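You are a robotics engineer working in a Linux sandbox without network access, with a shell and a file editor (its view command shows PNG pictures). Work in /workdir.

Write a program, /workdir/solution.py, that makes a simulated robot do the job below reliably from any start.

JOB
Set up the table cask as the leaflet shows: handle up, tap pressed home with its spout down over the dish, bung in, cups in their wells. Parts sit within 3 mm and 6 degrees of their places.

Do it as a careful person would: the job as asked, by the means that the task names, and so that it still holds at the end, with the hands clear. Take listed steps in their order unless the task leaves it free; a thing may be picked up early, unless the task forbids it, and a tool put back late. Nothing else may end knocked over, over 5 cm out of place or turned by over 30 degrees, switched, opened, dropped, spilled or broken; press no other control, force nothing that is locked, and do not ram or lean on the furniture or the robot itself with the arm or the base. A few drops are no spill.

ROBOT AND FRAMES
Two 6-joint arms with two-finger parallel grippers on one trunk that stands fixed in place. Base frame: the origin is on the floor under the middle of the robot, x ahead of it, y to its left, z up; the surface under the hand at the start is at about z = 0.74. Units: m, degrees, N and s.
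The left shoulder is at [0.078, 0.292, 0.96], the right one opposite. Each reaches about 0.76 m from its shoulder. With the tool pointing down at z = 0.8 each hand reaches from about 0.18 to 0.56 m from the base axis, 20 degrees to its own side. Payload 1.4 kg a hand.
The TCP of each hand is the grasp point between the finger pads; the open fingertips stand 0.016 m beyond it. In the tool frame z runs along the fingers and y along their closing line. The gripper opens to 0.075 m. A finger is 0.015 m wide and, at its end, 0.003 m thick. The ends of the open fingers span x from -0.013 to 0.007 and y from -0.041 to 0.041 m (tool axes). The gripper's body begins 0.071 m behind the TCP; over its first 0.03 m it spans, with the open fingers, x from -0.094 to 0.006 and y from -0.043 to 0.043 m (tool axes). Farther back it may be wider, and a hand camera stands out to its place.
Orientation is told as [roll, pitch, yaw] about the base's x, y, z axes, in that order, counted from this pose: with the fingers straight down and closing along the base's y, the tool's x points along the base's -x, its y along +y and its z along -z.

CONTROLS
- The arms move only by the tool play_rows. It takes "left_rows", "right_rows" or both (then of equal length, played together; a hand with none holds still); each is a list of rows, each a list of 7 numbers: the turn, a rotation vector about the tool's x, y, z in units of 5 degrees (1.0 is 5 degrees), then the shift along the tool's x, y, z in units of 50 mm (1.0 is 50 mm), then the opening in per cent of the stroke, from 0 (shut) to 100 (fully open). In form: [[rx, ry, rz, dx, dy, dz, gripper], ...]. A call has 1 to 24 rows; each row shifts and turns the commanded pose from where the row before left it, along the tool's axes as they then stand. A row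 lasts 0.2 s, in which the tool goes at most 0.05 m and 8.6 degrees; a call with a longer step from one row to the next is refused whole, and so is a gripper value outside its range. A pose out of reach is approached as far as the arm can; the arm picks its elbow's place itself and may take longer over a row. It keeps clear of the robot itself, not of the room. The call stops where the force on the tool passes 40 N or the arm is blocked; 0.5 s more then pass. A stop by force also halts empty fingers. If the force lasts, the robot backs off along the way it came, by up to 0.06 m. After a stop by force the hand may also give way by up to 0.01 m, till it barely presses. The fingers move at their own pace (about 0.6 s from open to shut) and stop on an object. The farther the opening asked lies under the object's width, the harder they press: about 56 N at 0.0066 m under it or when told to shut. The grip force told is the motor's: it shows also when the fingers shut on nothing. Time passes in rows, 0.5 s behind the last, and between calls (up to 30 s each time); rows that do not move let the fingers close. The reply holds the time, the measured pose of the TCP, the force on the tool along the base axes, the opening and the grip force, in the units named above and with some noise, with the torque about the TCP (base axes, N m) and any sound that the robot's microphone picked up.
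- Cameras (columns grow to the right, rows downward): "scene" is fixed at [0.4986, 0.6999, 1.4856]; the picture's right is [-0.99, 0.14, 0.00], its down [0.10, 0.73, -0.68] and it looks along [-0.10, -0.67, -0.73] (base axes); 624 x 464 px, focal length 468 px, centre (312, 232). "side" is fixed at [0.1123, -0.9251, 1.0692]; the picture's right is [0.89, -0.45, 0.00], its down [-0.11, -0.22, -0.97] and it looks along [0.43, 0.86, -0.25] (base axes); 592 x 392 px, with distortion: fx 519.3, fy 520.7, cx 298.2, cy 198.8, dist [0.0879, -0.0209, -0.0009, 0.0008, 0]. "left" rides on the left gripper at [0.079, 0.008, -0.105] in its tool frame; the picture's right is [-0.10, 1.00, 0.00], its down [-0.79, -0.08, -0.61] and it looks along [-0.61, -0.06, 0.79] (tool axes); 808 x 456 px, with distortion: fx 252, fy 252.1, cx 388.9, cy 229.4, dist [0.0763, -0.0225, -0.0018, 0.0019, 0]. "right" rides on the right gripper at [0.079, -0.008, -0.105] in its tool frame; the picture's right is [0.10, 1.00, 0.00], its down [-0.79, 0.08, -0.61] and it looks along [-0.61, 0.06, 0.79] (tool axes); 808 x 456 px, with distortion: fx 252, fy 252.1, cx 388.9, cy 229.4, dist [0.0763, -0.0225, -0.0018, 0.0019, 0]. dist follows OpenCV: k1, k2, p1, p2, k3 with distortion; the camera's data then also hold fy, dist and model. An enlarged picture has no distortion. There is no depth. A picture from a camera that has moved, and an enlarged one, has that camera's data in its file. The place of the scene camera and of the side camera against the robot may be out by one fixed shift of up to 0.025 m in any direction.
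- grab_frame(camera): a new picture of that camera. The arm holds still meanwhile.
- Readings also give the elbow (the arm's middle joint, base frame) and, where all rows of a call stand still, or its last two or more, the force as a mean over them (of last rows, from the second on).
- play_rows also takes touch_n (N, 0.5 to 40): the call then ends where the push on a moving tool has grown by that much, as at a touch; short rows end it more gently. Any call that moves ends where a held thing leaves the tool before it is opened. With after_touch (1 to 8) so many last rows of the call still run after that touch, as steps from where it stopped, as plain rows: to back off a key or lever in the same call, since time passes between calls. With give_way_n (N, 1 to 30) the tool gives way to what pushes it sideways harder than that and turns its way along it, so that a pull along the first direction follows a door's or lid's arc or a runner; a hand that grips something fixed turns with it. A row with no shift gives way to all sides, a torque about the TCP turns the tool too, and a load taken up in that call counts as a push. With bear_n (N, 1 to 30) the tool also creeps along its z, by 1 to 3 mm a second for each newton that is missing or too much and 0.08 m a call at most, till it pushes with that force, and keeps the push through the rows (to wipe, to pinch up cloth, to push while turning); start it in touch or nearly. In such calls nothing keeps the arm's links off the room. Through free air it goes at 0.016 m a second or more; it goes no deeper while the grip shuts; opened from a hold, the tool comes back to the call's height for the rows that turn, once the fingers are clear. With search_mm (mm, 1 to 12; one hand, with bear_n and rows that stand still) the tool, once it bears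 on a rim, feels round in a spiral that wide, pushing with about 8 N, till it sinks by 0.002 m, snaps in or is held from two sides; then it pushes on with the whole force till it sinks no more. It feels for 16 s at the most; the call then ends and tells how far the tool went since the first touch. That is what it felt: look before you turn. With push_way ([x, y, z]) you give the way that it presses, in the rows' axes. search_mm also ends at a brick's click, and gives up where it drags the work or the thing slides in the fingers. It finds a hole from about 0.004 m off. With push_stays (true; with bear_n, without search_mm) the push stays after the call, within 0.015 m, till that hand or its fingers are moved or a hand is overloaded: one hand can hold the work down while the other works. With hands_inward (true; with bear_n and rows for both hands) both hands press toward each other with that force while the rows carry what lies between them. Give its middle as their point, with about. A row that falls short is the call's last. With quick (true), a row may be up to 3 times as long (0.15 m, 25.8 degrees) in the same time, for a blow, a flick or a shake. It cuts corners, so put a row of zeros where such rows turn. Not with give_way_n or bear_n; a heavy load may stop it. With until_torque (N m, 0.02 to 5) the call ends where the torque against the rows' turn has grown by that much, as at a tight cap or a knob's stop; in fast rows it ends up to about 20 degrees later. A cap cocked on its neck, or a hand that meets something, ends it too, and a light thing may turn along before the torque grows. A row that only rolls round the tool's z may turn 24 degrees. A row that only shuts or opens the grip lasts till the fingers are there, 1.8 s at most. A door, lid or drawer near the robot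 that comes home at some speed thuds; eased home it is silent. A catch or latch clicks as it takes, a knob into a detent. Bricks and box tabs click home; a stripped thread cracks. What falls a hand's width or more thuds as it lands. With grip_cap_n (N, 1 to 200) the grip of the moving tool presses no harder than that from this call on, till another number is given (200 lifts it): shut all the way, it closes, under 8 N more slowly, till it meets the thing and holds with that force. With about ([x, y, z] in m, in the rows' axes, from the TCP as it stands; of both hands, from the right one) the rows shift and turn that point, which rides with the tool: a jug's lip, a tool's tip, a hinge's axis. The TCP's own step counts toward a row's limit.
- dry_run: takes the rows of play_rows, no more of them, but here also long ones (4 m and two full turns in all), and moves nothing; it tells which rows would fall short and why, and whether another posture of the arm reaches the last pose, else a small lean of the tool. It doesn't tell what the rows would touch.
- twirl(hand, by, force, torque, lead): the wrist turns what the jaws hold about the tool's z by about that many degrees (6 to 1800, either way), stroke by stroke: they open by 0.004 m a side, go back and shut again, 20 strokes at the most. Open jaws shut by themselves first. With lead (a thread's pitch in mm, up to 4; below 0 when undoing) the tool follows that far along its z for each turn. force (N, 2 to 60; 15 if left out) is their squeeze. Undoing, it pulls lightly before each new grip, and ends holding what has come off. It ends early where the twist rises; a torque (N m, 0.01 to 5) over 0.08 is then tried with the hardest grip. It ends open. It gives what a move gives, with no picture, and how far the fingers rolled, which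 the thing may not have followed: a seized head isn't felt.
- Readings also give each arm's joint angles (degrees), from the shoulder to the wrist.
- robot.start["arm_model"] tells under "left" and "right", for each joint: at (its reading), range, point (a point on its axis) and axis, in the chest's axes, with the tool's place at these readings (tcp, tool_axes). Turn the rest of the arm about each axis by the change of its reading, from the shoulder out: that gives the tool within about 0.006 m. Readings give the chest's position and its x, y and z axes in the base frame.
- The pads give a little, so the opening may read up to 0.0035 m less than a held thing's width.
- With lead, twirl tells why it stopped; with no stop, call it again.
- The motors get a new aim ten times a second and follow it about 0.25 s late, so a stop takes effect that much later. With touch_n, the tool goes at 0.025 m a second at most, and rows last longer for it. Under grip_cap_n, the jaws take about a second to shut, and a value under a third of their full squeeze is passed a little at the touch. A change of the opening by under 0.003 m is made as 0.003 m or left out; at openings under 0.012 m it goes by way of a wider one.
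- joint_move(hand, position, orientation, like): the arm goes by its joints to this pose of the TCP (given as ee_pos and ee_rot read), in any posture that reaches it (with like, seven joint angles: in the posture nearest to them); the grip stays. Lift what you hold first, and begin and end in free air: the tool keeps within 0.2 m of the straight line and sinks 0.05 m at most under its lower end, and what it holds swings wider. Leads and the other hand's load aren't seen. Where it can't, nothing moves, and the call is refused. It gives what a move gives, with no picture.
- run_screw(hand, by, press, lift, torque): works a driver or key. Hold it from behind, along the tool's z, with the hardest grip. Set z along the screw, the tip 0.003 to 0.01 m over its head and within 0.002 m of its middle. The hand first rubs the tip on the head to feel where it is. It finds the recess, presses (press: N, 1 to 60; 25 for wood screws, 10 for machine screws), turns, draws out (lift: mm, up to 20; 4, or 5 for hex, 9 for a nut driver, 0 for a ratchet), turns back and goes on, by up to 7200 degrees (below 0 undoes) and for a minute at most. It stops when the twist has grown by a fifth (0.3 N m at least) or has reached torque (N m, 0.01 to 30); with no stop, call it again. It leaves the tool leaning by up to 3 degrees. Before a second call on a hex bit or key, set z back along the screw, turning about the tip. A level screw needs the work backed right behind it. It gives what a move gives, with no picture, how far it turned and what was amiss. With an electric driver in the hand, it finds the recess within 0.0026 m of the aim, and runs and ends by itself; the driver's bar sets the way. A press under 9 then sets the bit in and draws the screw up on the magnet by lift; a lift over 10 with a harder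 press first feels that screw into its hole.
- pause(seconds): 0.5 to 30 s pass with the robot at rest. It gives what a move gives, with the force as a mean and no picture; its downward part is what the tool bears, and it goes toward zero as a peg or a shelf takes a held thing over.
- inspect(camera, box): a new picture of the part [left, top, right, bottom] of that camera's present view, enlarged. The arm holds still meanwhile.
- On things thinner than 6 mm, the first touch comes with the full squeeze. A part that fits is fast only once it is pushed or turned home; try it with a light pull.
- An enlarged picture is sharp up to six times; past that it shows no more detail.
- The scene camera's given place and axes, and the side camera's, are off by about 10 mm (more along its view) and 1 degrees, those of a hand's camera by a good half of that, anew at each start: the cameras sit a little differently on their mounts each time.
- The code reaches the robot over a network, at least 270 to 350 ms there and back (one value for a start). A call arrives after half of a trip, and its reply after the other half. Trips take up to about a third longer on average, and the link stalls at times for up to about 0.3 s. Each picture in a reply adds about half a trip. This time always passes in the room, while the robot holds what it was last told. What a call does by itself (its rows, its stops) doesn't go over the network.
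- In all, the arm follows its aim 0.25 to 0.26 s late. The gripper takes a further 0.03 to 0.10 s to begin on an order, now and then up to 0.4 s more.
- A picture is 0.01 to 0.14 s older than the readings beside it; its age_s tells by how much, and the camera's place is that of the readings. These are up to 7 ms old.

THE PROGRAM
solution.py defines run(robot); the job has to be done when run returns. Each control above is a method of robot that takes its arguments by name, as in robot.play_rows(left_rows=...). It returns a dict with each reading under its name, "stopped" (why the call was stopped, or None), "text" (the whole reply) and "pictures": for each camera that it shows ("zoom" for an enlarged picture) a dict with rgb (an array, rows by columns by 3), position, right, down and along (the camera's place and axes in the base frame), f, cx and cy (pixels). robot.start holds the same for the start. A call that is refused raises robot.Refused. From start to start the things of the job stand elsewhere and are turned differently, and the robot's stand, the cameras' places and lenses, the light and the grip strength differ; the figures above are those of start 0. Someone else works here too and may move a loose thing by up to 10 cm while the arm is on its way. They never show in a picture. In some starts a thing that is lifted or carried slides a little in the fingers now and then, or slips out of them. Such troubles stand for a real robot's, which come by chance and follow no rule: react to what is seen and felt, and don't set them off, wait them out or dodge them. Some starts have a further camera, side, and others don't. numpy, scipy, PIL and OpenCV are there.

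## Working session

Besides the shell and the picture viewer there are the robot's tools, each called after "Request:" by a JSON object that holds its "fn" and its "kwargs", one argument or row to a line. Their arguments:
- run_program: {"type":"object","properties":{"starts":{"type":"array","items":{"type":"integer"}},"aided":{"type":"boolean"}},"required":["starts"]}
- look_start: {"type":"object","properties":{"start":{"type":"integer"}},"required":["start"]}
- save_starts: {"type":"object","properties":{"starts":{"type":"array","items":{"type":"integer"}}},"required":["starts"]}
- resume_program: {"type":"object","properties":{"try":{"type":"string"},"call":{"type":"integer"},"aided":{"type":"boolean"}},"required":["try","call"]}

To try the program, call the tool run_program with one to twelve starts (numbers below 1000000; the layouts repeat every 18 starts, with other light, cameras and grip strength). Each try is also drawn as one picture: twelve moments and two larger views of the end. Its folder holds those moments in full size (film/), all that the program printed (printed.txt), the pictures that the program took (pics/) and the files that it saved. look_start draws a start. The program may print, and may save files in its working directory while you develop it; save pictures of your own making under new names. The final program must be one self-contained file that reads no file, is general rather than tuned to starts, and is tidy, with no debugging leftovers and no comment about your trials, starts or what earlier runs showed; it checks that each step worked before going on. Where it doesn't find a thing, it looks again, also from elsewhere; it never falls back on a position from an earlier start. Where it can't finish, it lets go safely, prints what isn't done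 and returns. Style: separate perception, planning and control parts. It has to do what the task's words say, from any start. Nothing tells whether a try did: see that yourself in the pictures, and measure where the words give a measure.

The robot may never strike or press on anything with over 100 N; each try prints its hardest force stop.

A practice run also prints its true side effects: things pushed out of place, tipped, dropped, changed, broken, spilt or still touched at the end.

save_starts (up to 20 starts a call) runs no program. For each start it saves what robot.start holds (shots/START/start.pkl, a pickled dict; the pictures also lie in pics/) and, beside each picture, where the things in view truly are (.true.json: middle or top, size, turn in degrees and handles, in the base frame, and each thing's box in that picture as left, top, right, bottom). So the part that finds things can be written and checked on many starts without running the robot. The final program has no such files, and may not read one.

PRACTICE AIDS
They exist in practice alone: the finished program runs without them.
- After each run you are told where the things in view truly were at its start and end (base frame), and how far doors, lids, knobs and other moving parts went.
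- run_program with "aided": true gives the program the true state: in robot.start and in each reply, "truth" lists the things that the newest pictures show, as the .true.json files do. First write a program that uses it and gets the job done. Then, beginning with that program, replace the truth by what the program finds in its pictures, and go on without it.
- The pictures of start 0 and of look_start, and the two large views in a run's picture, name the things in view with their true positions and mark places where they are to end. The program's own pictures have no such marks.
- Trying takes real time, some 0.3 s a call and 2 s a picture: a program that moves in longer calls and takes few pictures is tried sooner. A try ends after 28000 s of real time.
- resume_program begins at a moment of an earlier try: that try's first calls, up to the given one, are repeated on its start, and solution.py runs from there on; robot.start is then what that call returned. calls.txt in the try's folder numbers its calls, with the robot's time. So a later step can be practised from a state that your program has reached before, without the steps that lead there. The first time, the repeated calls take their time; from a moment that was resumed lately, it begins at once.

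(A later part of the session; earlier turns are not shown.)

View /workdir/pics/m.png

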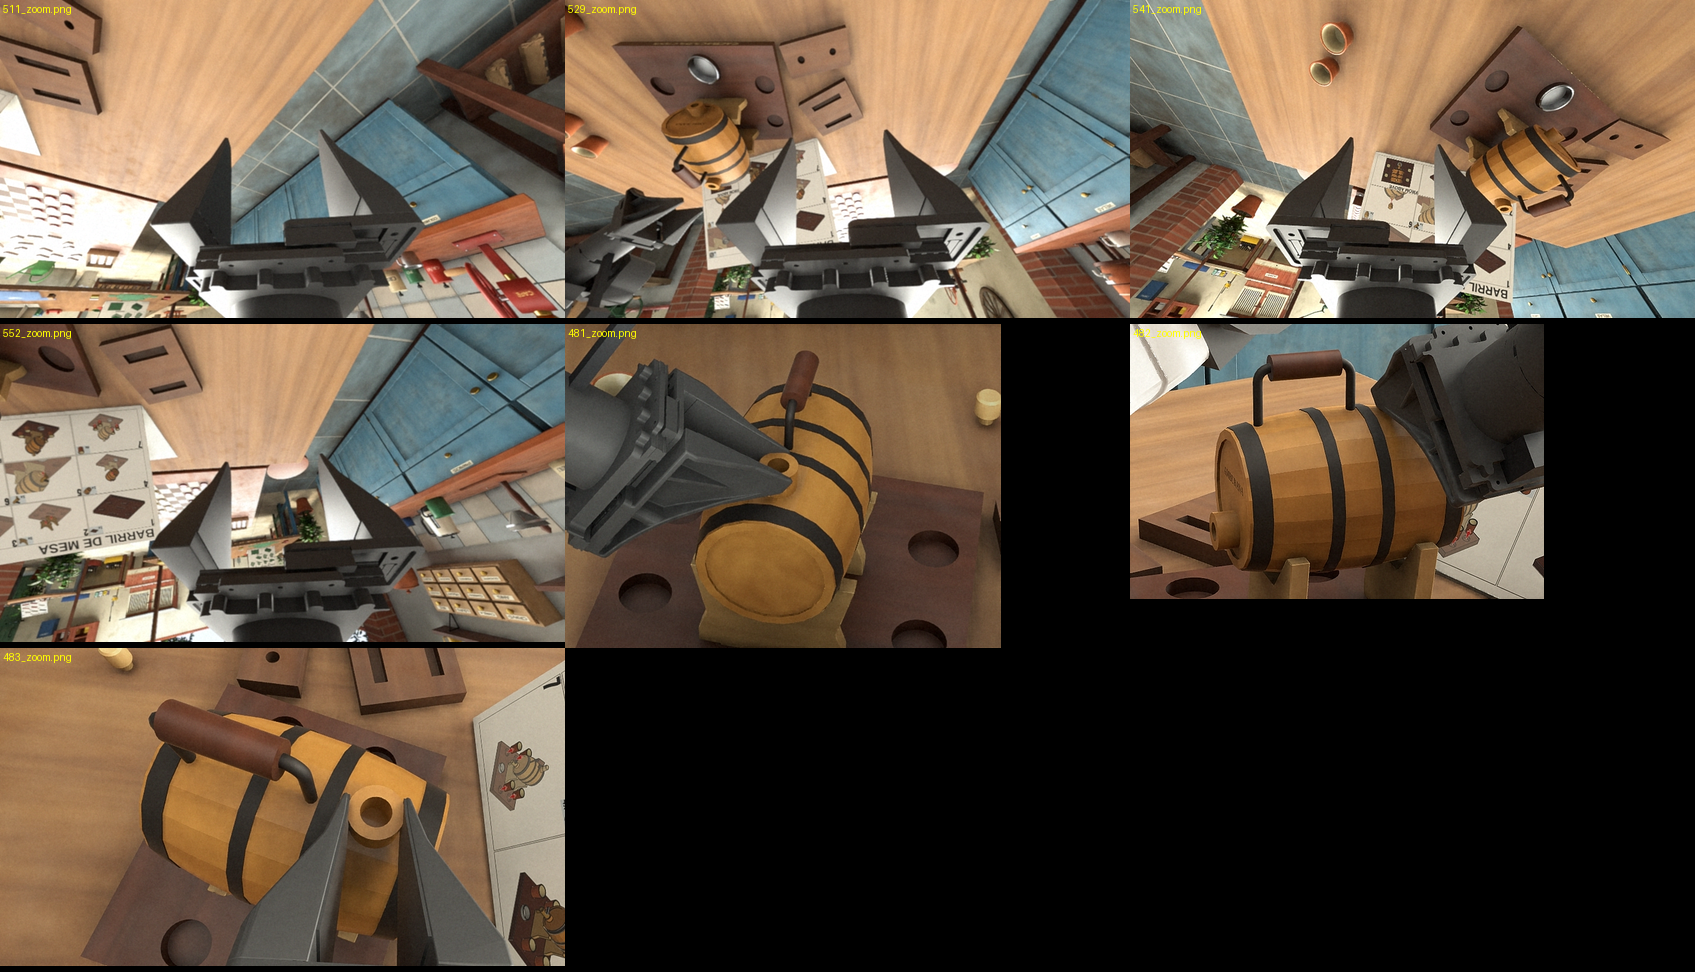

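```bash
cd /workdir; W=200 dev/lg.sh 042_start100 "FILL cask" | head -75; cat src/70_arm.py
```

```text
 252 503 FILL cask [0.468 0.007 0.864]
 252 503 plan ('left', 'T', (30.0), 24, ([-10., -20., 152.]), ([ 1. , -0. , -0.3])) 21s
 268 553 STOPPED play_rows row 12 (left hand): the arm was blocked
 269 554 TROUBLE stopped in row 12 (left hand): the arm was blocked @ ['glide', 'follow', 'play']
 282 556 FILL cask [0.468 0.007 0.864]
 282 556 plan ('left', 'TT', (30.6), 26, ([-11., -20., 152.]), ([ 0.9, 0. , -0.3])) 19s
 288 594 STOPPED play_rows row 9 (left hand): the arm was blocked
 289 596 TROUBLE stopped in row 9 (left hand): the arm was blocked @ ['put_down', 'follow', 'play']
 302 602 FILL cask [0.468 0.007 0.864]
 302 602 plan ('left', 'TT', (24.4), 26, ([-11., -20., 152.]), ([ 1. , 0. , -0.3])) 22s
 303 634 STOPPED play_rows row 16 (left hand): the arm was blocked
 305 638 TROUBLE stopped in row 16 (left hand): the arm was blocked @ ['go', 'follow', 'play']
 316 640 FILL cask [0.468 0.007 0.864]
 316 640 plan ('left', 'TT', (30.7), 26, ([-11., -20., 152.]), ([ 1. , 0. , -0.3])) 24s
 321 676 STOPPED play_rows row 9 (left hand): the arm was blocked
 322 677 TROUBLE stopped in row 9 (left hand): the arm was blocked @ ['put_down', 'follow', 'play']
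 335 683 FILL cask [0.468 0.007 0.864]
 335 683 plan ('left', 'T', (14.6), 26, ([-11., -20., 152.]), ([ 1. , 0. , -0.3])) 27s
 340 724 track cask main 0.97 ['scene', 'side', 'left'] [ 4. 2. -3.6 -0.1 -0.8 -4.1]
 340 724 TROUBLE the cask has slid in the fingers @ ['bring', 'put_down', 'check_grip']
 344 728 FILL cask [0.468 0.007 0.864]
 344 728 plan ('left', 'T', (13.9), 25, ([-10., -21., 157.]), ([ 0.9, 0.1, -0.3])) 29s
 345 758 STOPPED play_rows row 11 (left hand): the held thing left the tool
 346 760 TROUBLE stopped in row 11 (left hand): the held thing left the tool @ ['go', 'follow', 'play']
 353 761 identify scene cask [0.329 0.409] -> ('cask', ([0.319, 0.401, 0.782]), 119, ([ 0.8, -0.5, -0. ]))
 359 776 find_handle [ 0.1 0.1 0. 0. -0. -0. ]
 359 776 FILL cask [0.468 0.007 0.864]
 359 776 ROLL left [0.318 0.402 0.782] [ 0.84 -0.54 -0. ]
 368 813 rolled [-0.1, 0.9, -2.4]
 371 813 track tap block main 0.61 ['scene', 'side', 'left'] [ 1.4 7.3 -0.1 -0.1 -0.1 -4.1]
 378 813 identify scene cask [0.344 0.354] -> ('cask', ([0.343, 0.354, 0.8 ]), -61, ([ 0.9, 0.5, -0. ]))
 383 828 find_handle [ 0.2 0.1 0. 0. 0. -0. ]
 383 828 => 321.9 mm 142.0 deg [148.4 -72.3 344.2 72.4 118.4 29.8]
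 383 828 off cask [148.4 -72.3 344.2 72.4 118.4 29.8]
 383 828 FILL cask [0.468 0.006 0.864]
 383 828 plan ('left', '', (5.5), 16, ([ 2., 85., 86.]), ([-0.5, -0.9, -0.2])) 1s
 398 859 picked None 15.4 [ 0.4 0.1 0.1 -0.2 0.3 -0. ]
 398 859 plan ('left', '', (1.9), 17, ([ 2., 85., 86.]), ([-0.5, -0.9, -0.2])) 0s
 403 870 track cask main 0.97 ['scene', 'side', 'left'] [-2.5 -5.7 3.1 -2.7 1.7 1.1]
 403 870 TROUBLE the cask has slid in the fingers @ ['run', 'approach', 'check_grip']
 407 874 FILL cask [0.468 0.006 0.864]
 407 874 plan ('left', '', (1.9), 17, ([ 3., 87., 87.]), ([-0.5, -0.8, -0.2])) 1s
 420 910 line_up J2 5 rocks 0.64 seen 0.71
 426 921 pushed [-0. 0.3 -0.9 0.2 0. 0.1] 
 436 928 cradle [ 0. -0. -0.4 -0. -0. 1.6] [-0.1, 0.0]
 439 928 => 0.6 mm 1.6 deg [-0. 0. -0.3 0. 0. 1.6]
 439 928 FILL tap [0.508 0.153 0.844]
 439 928 plan ('left', 'AA', (38.0), 4, ([18., 16., 28.]), ([-1. , 0.3, -0. ])) 16s
 450 972 settle left [-1.7 -0.8 1.1] -> [-4.1 -3.9 -0.7]
 451 978 settle left [-4.1 -3.9 -0.7] -> [ 0. -2.1 -0.5]
 460 993 picked 4.6 4.0 [-2.4 -0.3 0.6 -0. -0.5 0.1]
 460 993 plan ('left', 'AA', (34.2), 6, ([19., 18., 28.]), ([-0.9, 0.3, 0. ])) 3s
 465 1003 put down tap air [ 0.7 0.2 -1.2 -0.7 -0.1 -0.8]
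 465 1003 plan ('right', 'A', (26.1), 18, ([-5., -8., 9.]), ([0.5, 0.9, 0.2])) 2s
 486 1047 track tap main 0.85 ['scene', 'side', 'right'] [-0.4 3.5 2. 0.2 0.3 -0.9]
 486 1047 picked 17.6 16.7 [ 0.1 0.2 1.6 0.5 -0.4 0.1]
 486 1047 plan ('right', 'A', (21.8), 19, ([-4., -7., 10.]), ([0.5, 0.9, 0.1])) 2s
 490 1055 put down tap air [ 0.1 -0.7 -0.9 -0.6 -0.1 -0. ]
 490 1055 plan ('left', '', (13.7), 18, ([ 3., 5., 41.]), ([-0.3, -0.5, -0.8])) 1s
 498 1071 track tap main 0.79 ['scene', 'side', 'left', 'right'] [ 0.1 -0. -0. -0.1 0. 0.1]
 502 1086 settle left [ 1.3 -1.7 -10. ] -> [ 1.7 0.3 -1.3]
 503 1091 settle left [-1.1 0.1 -6. ] -> [-2.6 2.5 1. ]
 504 1097 settle left [-0.6 2.5 4.9] -> [-2.3 2.6 -0.2]
 516 1123 picked 17.4 16.5 [-0.3 -0.5 0.5 -1.1 -0.1 -0.8]
 516 1123 plan ('left', '', (7.8), 19, ([ 2., 5., 41.]), ([-0.3, -0.5, -0.8])) 2s
 547 1200 line_up J1 4 rocks 0.46 seen 0.98
 560 1255 line_up J1 10 rocks 1.27 seen 0.67
 568 1284 line_up J1 5 rocks 0.49 seen 0.13
 570 1290 helper right most 60 [ 0.5 0.5 -0.7] pusher 71
 574 1295 pushed [ 0.3 -0.1 1.2 0.5 -0.3 0. ] cask [ 1.5 -2.2 7. -1.7 -1.3 0.7] sad [-0.2, -6.8]
 578 1303 pushed [0.1 0.3 1.2 0.1 0. 0. ] cask [ 1.7 -2.3 6.8 -1.7 -1.3 0.6] sad [-0.2, -6.8]
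 582 1310 pushed [-0.3 -0.5 1.2 -0.3 0.1 0.1] cask [ 1.8 -2. 6.4 -1.6 -1.4 0.5] sad [-0.2, -6.7]
 586 1317 pushed [-0. -0.5 1.2 0.1 -0.1 0.2] cask [ 1.9 -2.1 5.9 -1.5 -1.5 0.6] sad [-0.2, -6.5]
 590 1325 pushed [-0.2 -0.6 1.1 0. 0.1 0.6] cask [ 2.3 -1.8 5.8 -1.4 -1.7 0.5] sad [-0.2, -6.3]
 591 1332 SOUND heard: snap


# ======================================================================================
# Control: moving a soft arm along true joint angles
# ======================================================================================

DROOP = np.array([0, 0.2, 0.15, 0, 0, 0]) * DEG
FRICTION = np.array([0.35, 0.5, 0.7, 0.8, 0.55, 0.55]) * DEG
FRICTION_PER_LOAD = np.array([0, 0.08, 0, 0, 0, 0]) * DEG
ROCKING = np.array([0.95, 2.4, -1.9, 1.7, 1.3, 1.2]) * DEG
SHAKING = 0.6 * ROCKING * (-1) ** (np.add.outer(np.arange(20), [3, 0, 0, 0, 3, 3]) // 2)
SCATTER = np.array([0.1, 0.17, 0.2, 0.13, 0.06, 0.08]) * DEG
EXTRA_DELAY = np.array([0, 0, 0, 0.1, 0.1, 0.1])
ROW_TIME = 0.2
FAST, BRISK, SLOW, GENTLE = 0.16, 0.08, 0.04, 0.03
EVERY_JOINT = np.ones(6, bool)
NO_FORCE = np.zeros(3)


class Trouble(Exception):
    """Something did not go as planned; the step can be tried again."""


class Bumped(Trouble):
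    """The arm has met something."""


class Blocked(Bumped):
    """The arm was stopped for lagging far behind its aim."""


class Stumped(Trouble):
    """There is no plan, and little hope that another try finds one."""


class Strayed(Trouble):
    def __init__(self, thing):
        super().__init__(f'the {thing.kind.name} is not where it was')
        self.thing = thing


class Arm:
    """Commands for one arm.

    droop is how far its joints would hang off their aims without friction. exit is the way back to
    free air while the hand is at work among things. gripped is the opening at which the jaws
    took hold. snapped tells that a part was heard to go home.
    """

    def __init__(self, robot, world, limb):
        self.robot, self.world, self.limb = robot, world, limb
        self.droop = DROOP
        self.friction = FRICTION.copy()
        self.grip = 100.0
        self.gripped = 0.0
        self.exit = None
        self.snapped = False

    def note(self, reply):
        for limb in self.world.limbs:
            limb.note(reply)
        self.snapped |= 'snap' in reply['text']

    def told_tool(self, aims):
        return self.limb.root @ link_frames(aims)[..., 6, :, :]

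    def take_over(self):
        """Gives the arm its present place as an absolute aim, from which the rows then count."""
        limb = self.limb
        aim = np.clip(self.aims(limb.q), JOINT_LOW - 2 * DEG, JOINT_HIGH + 2 * DEG)
        tool = self.told_tool(aim)
        angles = Rotation.from_matrix(tool[:3, :3] * [-1, 1, -1]).as_euler('xyz', degrees=True)
        with contextlib.suppress(self.robot.Refused):
            reply = self.robot.joint_move(hand=limb.name, position=tool[:3, 3].tolist(),
                                          orientation=angles.tolist(), like=limb.as_told(aim))
            limb.aim = limb.read(reply) if reply['stopped'] else aim
            self.note(reply)

    def rows(self, aims):
        """The rows that lead from the present aim through these."""
        tools = self.told_tool(np.r_[[self.limb.aim], aims])
        moves = pose_twist(inverse(tools[:-1]) @ tools[1:])
        return np.c_[moves[:, 3:] / (5 * DEG), moves[:, :3] / (50 * MM), np.full(len(moves), self.grip)]

    def play(self, aims, partner=None, partner_aims=None, **options):
        """Leads the motors through these aims, a row each. Raises Trouble if the arm is stopped.

        The other arm, if given as partner, goes through aims of its own in the same rows.
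        """
        arms = [self, partner] if partner else [self]
        paths = np.clip([aims, partner_aims] if partner else [aims], JOINT_LOW - 2 * DEG, JOINT_HIGH + 2 * DEG)
        steps = [np.array([arm.limb.aim for arm in arms])]
        for step in np.swapaxes(paths, 0, 1):
            for count in itertools.count(2):
                parts = np.linspace(steps[-1], step, count)
                moves = pose_twist(inverse(self.told_tool(parts[:-1])) @ self.told_tool(parts[1:]))
                if norm(moves[..., :3]).max() < 48 * MM and norm(moves[..., 3:]).max() < 8.3 * DEG:
                    break
            steps += list(parts[1:])
        for first in range(1, len(steps), 24):
            part = dict(zip(arms, np.swapaxes(steps[first:first + 24], 0, 1)))
            rows = {arm.limb.name + '_rows': arm.rows(part[arm]).tolist() for arm in arms}
            reply = self.robot.play_rows(**rows, **options)
            for arm in arms:
                arm.limb.aim = arm.limb.read(reply) if reply['stopped'] else part[arm][-1]
            self.note(reply)
            reason = reply['stopped']
            if reason:
                for arm in arms:
                    arm.take_over()
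                raise (Trouble if 'left the tool' in reason else Blocked if 'blocked' in reason else Bumped)(reason)

    def rest(self, seconds=0.6):
        self.note(self.robot.pause(seconds=seconds))

    def jaws(self, opening, force=200):
        self.grip = float(np.clip(100 * opening / STROKE, 0, 100))
        self.play([self.limb.aim] * 3, grip_cap_n=force)

    def holds(self):
        """Whether the jaws still have what they took."""
        return self.limb.opening > max(0.35 * self.gripped, 0.6 * MM)

    def aims(self, q, ways=0, force=NO_FORCE, point=np.zeros(3)):
        """Aims that bring the joints to the true angles q, each moving the way given by ways.

        With force, the point of the hand (in the tool's frame) also presses with it.
        """
        limb = self.limb
        frames = link_frames(q)

        def torques_of(force, point):
            return joint_torques(frames, frames[..., 6, :3, :3] @ point + frames[..., 6, :3, 3], force)

        weight = own_weight(frames)
        load = sum(torques_of(thing.kind.mass * GRAVITY, apply(inverse(limb.T), thing.middle))
                   for thing in self.world.riders(limb))
        lead = (ways * (self.friction + FRICTION_PER_LOAD * abs(weight + load)) - self.droop
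                + (torques_of(force, point) - load) / STIFFNESS)
        return q - limb.error(weight - STIFFNESS * lead) + lead

    def learn_droop(self, change):
        self.droop = DROOP + np.clip(self.droop + change - DROOP, -1.8 * DEG, 1.8 * DEG)

    def bearable(self, aim, q):
        """A call that ends with the arm far behind its aim counts as blocked. Gives an aim near enough to q."""
        reading = q - self.limb.error(self.limb.torques)
        lag = pose_twist(inverse(self.told_tool(reading)) @ self.told_tool(aim))
        excess = max(norm(lag[:3]) / (40 * MM), norm(lag[3:]) / (5.8 * DEG))
        return reading + (aim - reading) / excess if excess > 1 else aim

    def follow(self, path, speed=FAST):
        """Goes from where the arm is through the true joint angles of path."""
        path = np.r_[[self.limb.q], path]
        lengths = np.maximum(joint_distance(path[1:], path[:-1]),
                             norm(np.diff(path[:, 3:], axis=0)) * 0.27)
        total = np.r_[0, np.cumsum(lengths)]
        if total[-1] < 0.2 * MM:
            return
        count = 1 + int(total[-1] / (speed * ROW_TIME))
        paces = np.r_[0.5, np.ones(count), 0.6, 0.3] if speed > SLOW else np.ones(count)
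        marks = np.r_[0, np.cumsum(paces)] / paces.sum() * total[-1]
        q = np.stack([np.interp(marks, total, column) for column in path.T], -1)
        steps = np.diff(q, axis=0)
        ways, way = [], np.zeros(6)
        for step in steps:
            way = np.clip(way + step / (0.12 * DEG), -1, 1)
            ways.append(way)
        ahead = np.r_[steps[1:], np.zeros((1, 6))] * EXTRA_DELAY / ROW_TIME
        aims = self.aims(q[1:], np.array(ways)) + ahead
        for end in [*range(17, len(aims) - 1, 18), len(aims) - 1]:
            last = aims[end]
            eased = self.bearable(last, q[end + 1])
            self.play([*aims[end - end % 18:end], *[last] * (2 if eased is last else 5), eased])
        if speed == SLOW:
            beyond = np.clip(self.limb.q - q[-1], -0.6 * DEG, 0.6 * DEG) * (abs(q[-1] - q[0]) > 1.2 * DEG)
            self.learn_droop(0.25 * beyond)
            self.friction -= 0.25 * beyond * way

    def go(self, path):
        """Follows a close-set path through free air. If it meets something, it goes back a little."""
        def reached():
            return joint_distance(path, self.limb.q).argmin()

        def there():
            return abs(self.limb.q - path[-1]).max() < 3 * DEG

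        try:
            for _ in range(2):
                self.follow(path[min(reached() + 1, len(path) - 1):])
                if not there():
                    self.rest(1.5)
                if there():
                    return
                self.take_over()
            raise Bumped('the arm does not follow')
        except Bumped:
            self.follow(path[reached()::-1][1:9], BRISK)
            raise

    def angles_for(self, tools, point=np.zeros(3)):
        q = self.limb.reach(tools, point)
        if np.any(self.limb.margin(q) < -1 * DEG):
            raise Trouble('out of reach')
        return q

    def glide(self, tool, speed=SLOW):
        """Goes the straight way to a pose of the tool."""
        start = self.limb.T
        shares = np.linspace(0, 1, 3 + int(norm(tool[:3, 3] - start[:3, 3]) / (10 * MM)))[1:]
        self.follow(self.angles_for(part_way(start, tool, shares)), speed)

    def withdraw(self, distance):
        """Goes back along exit, as far as the arm can."""
        way, self.exit = self.exit, None
        for share in (1, 0.7, 0.4):
            tool = shift(way * distance * share) @ self.limb.T
            if self.limb.margin(self.limb.reach(tool)) > 0:
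                return self.glide(tool)

    def relax(self):
        """Stays in place with no push left in the motors."""
        self.play([self.bearable(self.aims(self.limb.q), self.limb.q)] * 2)

    def rock(self, q, joints=EVERY_JOINT):
        """Rocks some joints about q with a dying swing, which friction can't stop far from q."""
        limb = self.limb
        middle = self.aims(np.where(joints, q, limb.q))
        swing = np.repeat(np.r_[np.linspace(1, 0.37, 10) * (-1) ** np.arange(10), 0], 2)
        self.play(middle + swing[:, None] * ROCKING * joints)
        self.learn_droop(0.5 * np.clip(limb.q - q, -0.6 * DEG, 0.6 * DEG) * joints)

    def levers(self, point):
        """How a point of the hand and the hand's turn change with each joint."""
        frames = self.limb.frames()
        return jacobian(frames, apply(frames[6], point))

    def settle(self, tool, tolerance):
        """Rocks those joints into place that keep the tool from this pose."""
        q = self.angles_for(tool)
        if norm(tool[:3, 3] - self.limb.T[:3, 3]) > tolerance:
            off = abs(q - self.limb.q) * norm(self.levers(np.zeros(3))[:3].T)
            self.rock(q, off > min(0.4 * tolerance, 0.9 * off.max()))

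    def lead_joint(self, point, way):
        """The joint that, turning alone, takes a point of the hand most nearly along way."""
        levers = self.levers(point)[:3].T
        return int(np.argmax(abs(unit(levers) @ way) * (norm(levers) > 0.1) - [0, 0, 0, 0.1, 0.1, 1]))

    def line_up(self, tool, point, way, gap, tolerance, tries=10):
        """Stands gap short of a pose, so that one joint alone can take a point of the hand there.

        Gives how far the point would miss its place.
        """
        limb = self.limb
        tool = limb.frames(self.angles_for(tool, point))[6]
        lead = self.lead_joint(point, way)
        others = np.arange(6) != lead
        for attempt in range(tries + 1):
            J = self.levers(point)
            drive = J[:, lead] / (J[:3, lead] @ way)
            miss = np.r_[apply(tool, point) - apply(limb.T, point),
                         turn_vector(tool[:3, :3] @ limb.T[:3, :3].T)]
            ahead = miss[:3] @ way
            miss -= drive * ahead
            J = J - np.outer(drive, way @ J[:3])
            placed = 0.6 * gap < ahead < 2 * gap and norm(miss[3:]) < 1.3 * DEG
            if placed and norm(miss[:3]) < tolerance or attempt == tries:
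                return norm(miss[:3])
            if not placed or norm(miss[:3]) > 5 * MM:
                q = self.angles_for(tool)
                q[lead] -= gap / (self.levers(point)[:3, lead] @ way)
                self.rock(q, others if 0.6 * gap < ahead < 2 * gap else EVERY_JOINT)
                continue
            options = []
            for count in (1, 2, 3):
                for joints in map(list, itertools.combinations(np.flatnonzero(others), count)):
                    scale = np.r_[np.ones(3), np.full(3, tolerance / (1.5 * DEG))]
                    A, b = J[:, joints] * scale[:, None], miss * scale
                    step = np.linalg.lstsq(A, b, rcond=None)[0]
                    options.append((np.sum((A @ step - b) ** 2) + np.sum((A * SCATTER[joints]) ** 2), joints, step))
            _, joints, step = min(options, key=lambda option: option[0])
            q = limb.q
            q[joints] += step
            self.rock(q, np.isin(np.arange(6), joints))

    def advance(self, point, way, distance):
        """Takes a point of the hand along way by turning one joint, while friction holds the rest."""
        limb = self.limb
        lead = self.lead_joint(point, way)
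        step = np.eye(6)[lead] * distance / (self.levers(point)[:3, lead] @ way)
        shares = np.r_[np.linspace(0, 1, 3 + int(distance / (5 * MM))), 1, 1]
        goal = limb.q + step
        self.play(self.aims(limb.q + shares[:, None] * step, np.sign(step)))
        for _ in range(3):
            if (goal - limb.q)[lead] / step[lead] * distance > 2 * MM:
                self.play([limb.aim + np.sign(step) * 0.3 * DEG] * 2)

    def press(self, tool, point, force):
        """Goes to a pose while a point of the hand presses with a force; shaking overcomes friction."""
        start, q = self.limb.q, self.angles_for(tool, point)
        shares = np.minimum(np.arange(1, 21) / 10, 1)[:, None]
        aims = self.aims(start + shares * (q - start), 0, shares * force, point)
        with contextlib.suppress(Blocked):
            self.play(np.r_[aims + SHAKING, aims[-1:], [self.aims(q)] * 2])
```

```bash
cd /workdir; grep -c "was blocked" runs/03[3-7]_*/log.txt runs/042_*/log.txt | grep -v ":0"; grep -n "class Limb" -A75 src/20_robot.py | head -130; grep -n "def frame" -A12 src/00_head.py; cat dev/ed.py
```

```text
runs/033_start30/log.txt:2
runs/033_start31/log.txt:2
runs/033_start45/log.txt:1
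runs/033_start48/log.txt:1
runs/033_start52/log.txt:2
runs/033_start56/log.txt:2
runs/034_start66/log.txt:3
runs/035_start70/log.txt:1
runs/035_start73/log.txt:1
runs/035_start74/log.txt:1
runs/035_start77/log.txt:1
runs/035_start78/log.txt:1
runs/035_start80/log.txt:1
runs/037_start82/log.txt:2
runs/037_start84/log.txt:2
runs/037_start88/log.txt:1
runs/037_start92/log.txt:4
runs/042_start100/log.txt:8
runs/042_start98/log.txt:1
94:def frame(z, y, origin=(0, 0, 0)):
95-    """Pose with this z axis, whose y axis is as near to y as can be."""
96-    z = unit(z)
97-    x = unit(np.cross(y, z))
98-    return pose(np.stack(np.broadcast_arrays(x, np.cross(z, x), z), -1), origin)
99-
100-
101-def swing(a, b):
102-    """The least rotation that takes direction a to direction b, or a stack of them."""
103-    axis = np.cross(a, b)
104-    axis = np.where(norm(axis)[..., None] > 1e-9, axis, np.cross(a, np.eye(3)[np.argmin(np.abs(a), -1)]))
105-    return turn(unit(axis) * angle_between(a, b)[..., None])
106-
def sub(f,a,b):
    f='/workdir/'+f; s=open(f).read(); assert s.count(a)==1,(f,s.count(a),a); open(f,'w').write(s.replace(a,b))
def cut(f,a,b,new):
    "replace from the start of a up to the start of b (or the end of the file)"
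    f='/workdir/'+f; s=open(f).read(); assert s.count(a)==1,(f,s.count(a),a); i=s.index(a); j=s.index(b,i) if b else len(s); open(f,'w').write(s[:i]+new+s[j:])
```

```bash
cd /workdir; grep -n "^class \|    def " src/20_robot.py src/40_world.py; grep -n "class Limb" -A95 src/40_world.py; for r in 037_start82 037_start92 034_start66 042_start98; do echo == $r; W=160 dev/lg.sh $r | grep -B3 -A1 "STOPPED.*blocked"; done
```

```text
src/40_world.py:7:class Guess:
src/40_world.py:12:    def __init__(self, T, slope):
src/40_world.py:15:    def __matmul__(self, other):
src/40_world.py:20:    def inverse(self):
src/40_world.py:24:class Block:
src/40_world.py:27:    def __init__(self, value, first):
src/40_world.py:32:    def guess(self):
src/40_world.py:35:    def correct(self, step):
src/40_world.py:39:class Filter:
src/40_world.py:43:    def __init__(self):
src/40_world.py:47:    def add(self, value, cov):
src/40_world.py:52:    def reset(self, block, value, cov):
src/40_world.py:57:    def assign(self, block, guess):
src/40_world.py:63:    def loosen(self, block, cov):
src/40_world.py:66:    def fade(self, block, kept, deviation):
src/40_world.py:73:    def save(self):
src/40_world.py:76:    def restore(self, state):
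src/40_world.py:81:    def cov_of(self, guess):
src/40_world.py:84:    def learn(self, guess, T, weight, pull=np.zeros(6)):
src/40_world.py:101:class Limb:
src/40_world.py:112:    def __init__(self, name, filter_, start):
src/40_world.py:113:        def angles(values, deviations):
src/40_world.py:133:    def read_tool(self, reply):
src/40_world.py:137:    def read(self, reply):
src/40_world.py:146:    def as_told(self, q):
src/40_world.py:151:    def note(self, reply):
src/40_world.py:160:    def sag(self, torques):
src/40_world.py:163:    def error(self, torques):
src/40_world.py:168:    def q(self):
src/40_world.py:171:    def stretch(self, q):
src/40_world.py:177:    def shortfall(self, q):
src/40_world.py:182:    def frames(self, q=None):
src/40_world.py:187:    def T(self):
src/40_world.py:190:    def guess(self):
src/40_world.py:197:    def solve(self, tool):
src/40_world.py:201:    def margin(self, q):
src/40_world.py:216:    def reach(self, tools, point=np.zeros(3)):
src/40_world.py:226:class Thing:
src/40_world.py:238:    def __init__(self, kind, filter_):
src/40_world.py:246:    def guess(self):
src/40_world.py:250:    def T(self):
src/40_world.py:254:    def middle(self):
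src/40_world.py:258:    def limb(self):
src/40_world.py:261:    def goes_with(self, other):
src/40_world.py:264:    def own_cov(self, T, shifts, turns):
src/40_world.py:272:    def put(self, T, shifts, turns):
src/40_world.py:278:    def mount(self, base, place, shifts, turns):
src/40_world.py:284:    def lodge(self, place):
src/40_world.py:289:    def loosen(self, shift_, turn_):
src/40_world.py:303:    def set_on(self, base):
src/40_world.py:313:class Camera:
src/40_world.py:314:    def __init__(self, name, data, filter_, limb=None, limb_told=np.eye(4)):
src/40_world.py:322:    def guess(self):
src/40_world.py:326:    def T(self):
src/40_world.py:329:    def pixels(self, points):
src/40_world.py:335:    def holds(self, points):
src/40_world.py:339:    def box_around(self, points):
src/40_world.py:348:class World:
src/40_world.py:351:    def __init__(self, start):
src/40_world.py:364:    def all(self, kind):
src/40_world.py:367:    def one(self, kind):
src/40_world.py:370:    def known(self):
src/40_world.py:373:    def riders(self, thing):
src/40_world.py:378:    def imagined(self):
src/40_world.py:391:    def other(self, limb):
src/40_world.py:394:    def screens(self, camera, view=None):
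src/40_world.py:411:        def screen(*without):
101:class Limb:
102-    """What is known about one arm: its readings, and how its true pose differs from them.
103-
104-    aim are the joint angles that the motors were last told. Under a motor's torque its link stands
105-    off the reading, by some backlash (play) and in proportion to the torque (give). The wrist's
106-    offsets (zero) hardly shift a hand that points down, so the base is taken to stand off against them.
107-    """
108-
109-    PLAY_TORQUE = np.array([0.17, 0.17, 0.17, 0.06, 0.04, 0.04])
110-    WANDER = np.array([0.08, 0.06, 0.06, 0.14, 0.14, 0.1]) * DEG
111-
112-    def __init__(self, name, filter_, start):
113-        def angles(values, deviations):
114-            return filter_.add(np.array(values) * DEG, np.diag(np.array(deviations) * DEG) ** 2)
115-
116-        self.name, self.filter = name, filter_
117-        self.sign = 1 if name == 'right' else -1
118-        points = start['arm_model'][name]['point']
119-        self.root = shift(np.round(np.add(start['chest position'], [*points[0][:2], points[1][2]]), 3))
120-        self.base = filter_.add(self.root @ spin(Y, -0.9 * DEG), spread((3, 3, 1.5), (0.25, 0.3, 0.25)))
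121-        self.zero = angles([0, 0.4, 0.15, 0, 0, 0], [0.4, 0.4, 0.4, 2.8, 1.8, 2.2])
122-        down = link_frames(np.array([0, 0, 90, 90, 0, 0]) * DEG)
123-        shifts = jacobian(down, down[6, :3, 3]) * np.outer(np.arange(6) < 3, np.arange(6) >= 3)
124-        filter_.assign(self.base, Guess(self.base.value, self.base.slope - shifts @ self.zero.slope))
125-        self.play = angles([0.25, 0, 0, 0.1, 0.13, 0.06], [0.1, 0.03, 0.03, 0.05, 0.06, 0.05])
126-        self.give = angles([0.02, 0.045, 0.01, 0.25, 0.24, 0.2], [0.02, 0.02, 0.02, 0.12, 0.12, 0.12])
127-        self.wander = angles(np.zeros(6), self.WANDER / DEG)
128-        self.held = None
129-        self.aim = self.reading = self.read(start)
130-        self.torques = own_weight(link_frames(self.reading))
131-        self.opening = start[name + '_grip_width']
132-
133-    def read_tool(self, reply):
134-        R = Rotation.from_euler('xyz', reply[self.name + '_ee_rot'], degrees=True).as_matrix()
135-        return pose(R * [-1, 1, -1], reply[self.name + '_ee_pos'])
136-
137-    def read(self, reply):
138-        """Joint angles as read, made finer with the reading of the tool's place."""
139-        a = reply[self.name + '_joint angles']
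140-        q = np.array([self.sign * a[0], a[1], a[3], a[4], self.sign * (a[5] - 90), self.sign * a[6]]) * DEG
141-        frames = self.root @ link_frames(q)
142-        J = jacobian(frames, frames[6, :3, 3])[:3]
143-        miss = np.subtract(reply[self.name + '_ee_pos'], frames[6, :3, 3])
144-        return q + J.T @ np.linalg.solve(J @ J.T + 0.05 ** 2 * np.eye(3), miss)
145-
146-    def as_told(self, q):
147-        """Joint angles in the form that the robot tells them in."""
148-        a = q / DEG
149-        return [self.sign * a[0], a[1], 0.0, a[2], a[3], self.sign * a[4] + 90, self.sign * a[5]]
150-
151-    def note(self, reply):
152-        reading = self.read(reply)
153-        torques = own_weight(link_frames(reading)) - STIFFNESS * (self.aim - reading)
154-        change = (norm(reading - self.reading) / (40 * DEG)
155-                  + (self.sag(torques) - self.sag(self.torques)) ** 2 / (0.5 * DEG) ** 2)
156-        self.filter.fade(self.wander, np.exp(-change), self.WANDER)
157-        self.reading, self.torques = reading, torques
158-        self.opening = reply[self.name + '_grip_width']
159-
160-    def sag(self, torques):
161-        return self.give.value * torques + self.play.value * np.tanh(torques / self.PLAY_TORQUE)
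162-
163-    def error(self, torques):
164-        """True joint angles less their readings, while the motors bear these torques."""
165-        return self.zero.value + self.wander.value + self.sag(torques)
166-
167-    @property
168-    def q(self):
169-        return self.reading + self.error(self.torques)
170-
171-    def stretch(self, q):
172-        """The arm's level heading, how far its base stands off along it, and how much farther it can reach."""
173-        heading = np.cos(q[..., :1]) * X + np.sin(q[..., :1]) * Y
174-        bend = q[..., 2] - self.zero.value[2] - JOINT_LOW[2]
175-        return heading, heading @ (self.base.value - self.root)[:3, 3], 0.065 * bend * (abs(bend) + 10 * DEG)
176-
177-    def shortfall(self, q):
178-        """Near its full stretch an arm whose base stands off gets less far than its angles say."""
179-        heading, off, reserve = self.stretch(q)
180-        return heading * (0.12 * off ** 2 / np.maximum(reserve - 0.3 * off + 2 * MM, 4 * MM))[..., None]
181-
182-    def frames(self, q=None):
183-        q = self.q if q is None else q
184-        return (shift(-self.shortfall(q)) @ self.base.value)[..., None, :, :] @ link_frames(q)
185-
186-    @property
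187-    def T(self):
188-        return self.frames()[6]
189-
190-    def guess(self):
191-        frames = link_frames(self.q)
192-        J = adjoint(pose(frames[6, :3, :3].T)) @ jacobian(frames, frames[6, :3, 3])
193-        slope = (self.zero.slope + self.wander.slope + self.torques[:, None] * self.give.slope
194-                 + np.tanh(self.torques / self.PLAY_TORQUE)[:, None] * self.play.slope)
195-        return self.base.guess() @ Guess(inverse(self.base.value) @ self.T, J @ slope)
196-
== 037_start82
 278 608 plan ('left', 'T', (28.9), 24, ([ -8., -22., 157.]), ([ 0.7, 0.2, -0.7])) 17s
 291 650 settle left [ 1.4 1.3 -1.7] -> [-5.1 3.8 -1.8]
 292 656 settle left [-5.1 3.8 -1.8] -> [-2.5 3.3 -2.4]
 297 673 STOPPED play_rows row 14 (left hand): the arm was blocked
 298 674 TROUBLE stopped in row 14 (left hand): the arm was blocked @ ['glide', 'follow', 'play']
== 037_start92
 240 537 picked None 21.9 [ 0.1 -2.2 -2. -7.3 0.2 -2.3]
 240 537 plan ('right', 'T', (9.9), 24, ([ 4., -8., 153.]), ([-0.4, -0.9, -0.3])) 1s
 245 550 track cask main 0.94 ['scene', 'side', 'right'] [ 5.2 3.2 -9. 1. -0.6 0.1]
 246 555 STOPPED play_rows row 10 (right hand): the arm was blocked
 247 556 TROUBLE stopped in row 10 (right hand): the arm was blocked @ ['put_down', 'follow', 'play']
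 256 562 FILL cask [ 0.578 -0.002 0.864]
 256 562 plan ('right', 'T', (10.2), 24, ([ 4., -8., 153.]), ([-0.4, -0.9, -0.3])) 7s
 261 581 STOPPED play_rows row 9 (right hand): the arm was blocked
 262 582 TROUBLE stopped in row 9 (right hand): the arm was blocked @ ['put_down', 'follow', 'play']
== 034_start66
 397 880 pushed [ 0.4 0. 1.5 -1.3 -1.6 0. ] cask [-1.7 0.1 -1.1 -0.2 1.8 -0. ] sad [-0.1, 0.2]
 401 888 pushed [ 0. 0.1 1.6 -1.3 -1.5 0.1] cask [-1.7 0.1 -1.3 -0.1 1.7 -0. ] sad [-0.1, 0.4]
 405 896 pushed [-0. 0.2 1.6 -1.1 -1.5 -0.4] cask [-1.8 0.1 -1.1 -0.2 1.7 -0.1] sad [-0.0, 0.4]
 406 901 STOPPED play_rows row 8 (left hand): the arm was blocked
 411 903 pushed [-0.1 0.1 1.6 -1.4 -1.4 -0.4] cask [-2.1 0.3 -0.7 0.1 1.9 -0.1] sad [-0.0, 0.4]
 415 911 pushed [-0. -0.1 1.9 -2.4 -2.2 -0.3] cask [-3.2 1.5 -3.6 0.7 2.4 0. ] sad [3.9, 3.4]
 419 919 pushed [ 0.3 -0.1 1.6 -4. -3.9 -0.6] cask [-4.1 2.9 -8.6 1.5 3.1 0.1] sad [9.5, 8.6]
 420 925 STOPPED play_rows row 7 (left hand): the arm was blocked
 425 927 pushed [ 0. 0.2 1.8 -4. -3.2 0.3] cask [ -4.1 3.1 -10.5 1.8 3.3 -0.3] sad [10.2, 8.9]
 429 935 pushed [-0.3 -0.1 1.9 -2.5 -4.9 -0.8] cask [ -4.7 4.9 -14.6 3. 3.7 -0.1] sad [9.2, -3.4]
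 430 941 STOPPED play_rows row 10 (left hand): the arm was blocked
 433 943 TRUTH table cask [0.572 0.084 0.885] off [10. 3. 2.]
== 042_start98
 660 1482 pushed [ 0. 0. 1.5 -0.2 -0.4 0.2] cask [ 1. 0.2 -1. 0.3 -0.5 -0.1] sad [-0.1, -0.2]
 665 1490 pushed [-0. 0.1 1.5 -0.1 -0.4 0.1] cask [ 1. 0.2 -1.3 0.3 -0.5 -0.1] sad [-0.1, -0.2]
 670 1498 pushed [ 0. 0.1 1.5 -0.2 -0.5 -0.2] cask [ 1.1 0.3 -1.3 0.4 -0.5 -0.2] sad [-0.1, -0.2]
 671 1504 STOPPED play_rows row 11 (right hand): the arm was blocked
 677 1506 pushed [-0. -0.4 1.5 -0.7 -0.4 -0.3] cask [ 1. 0.5 -1.3 0.5 -0.6 -0.2] sad [-0.1, -0.2]
```

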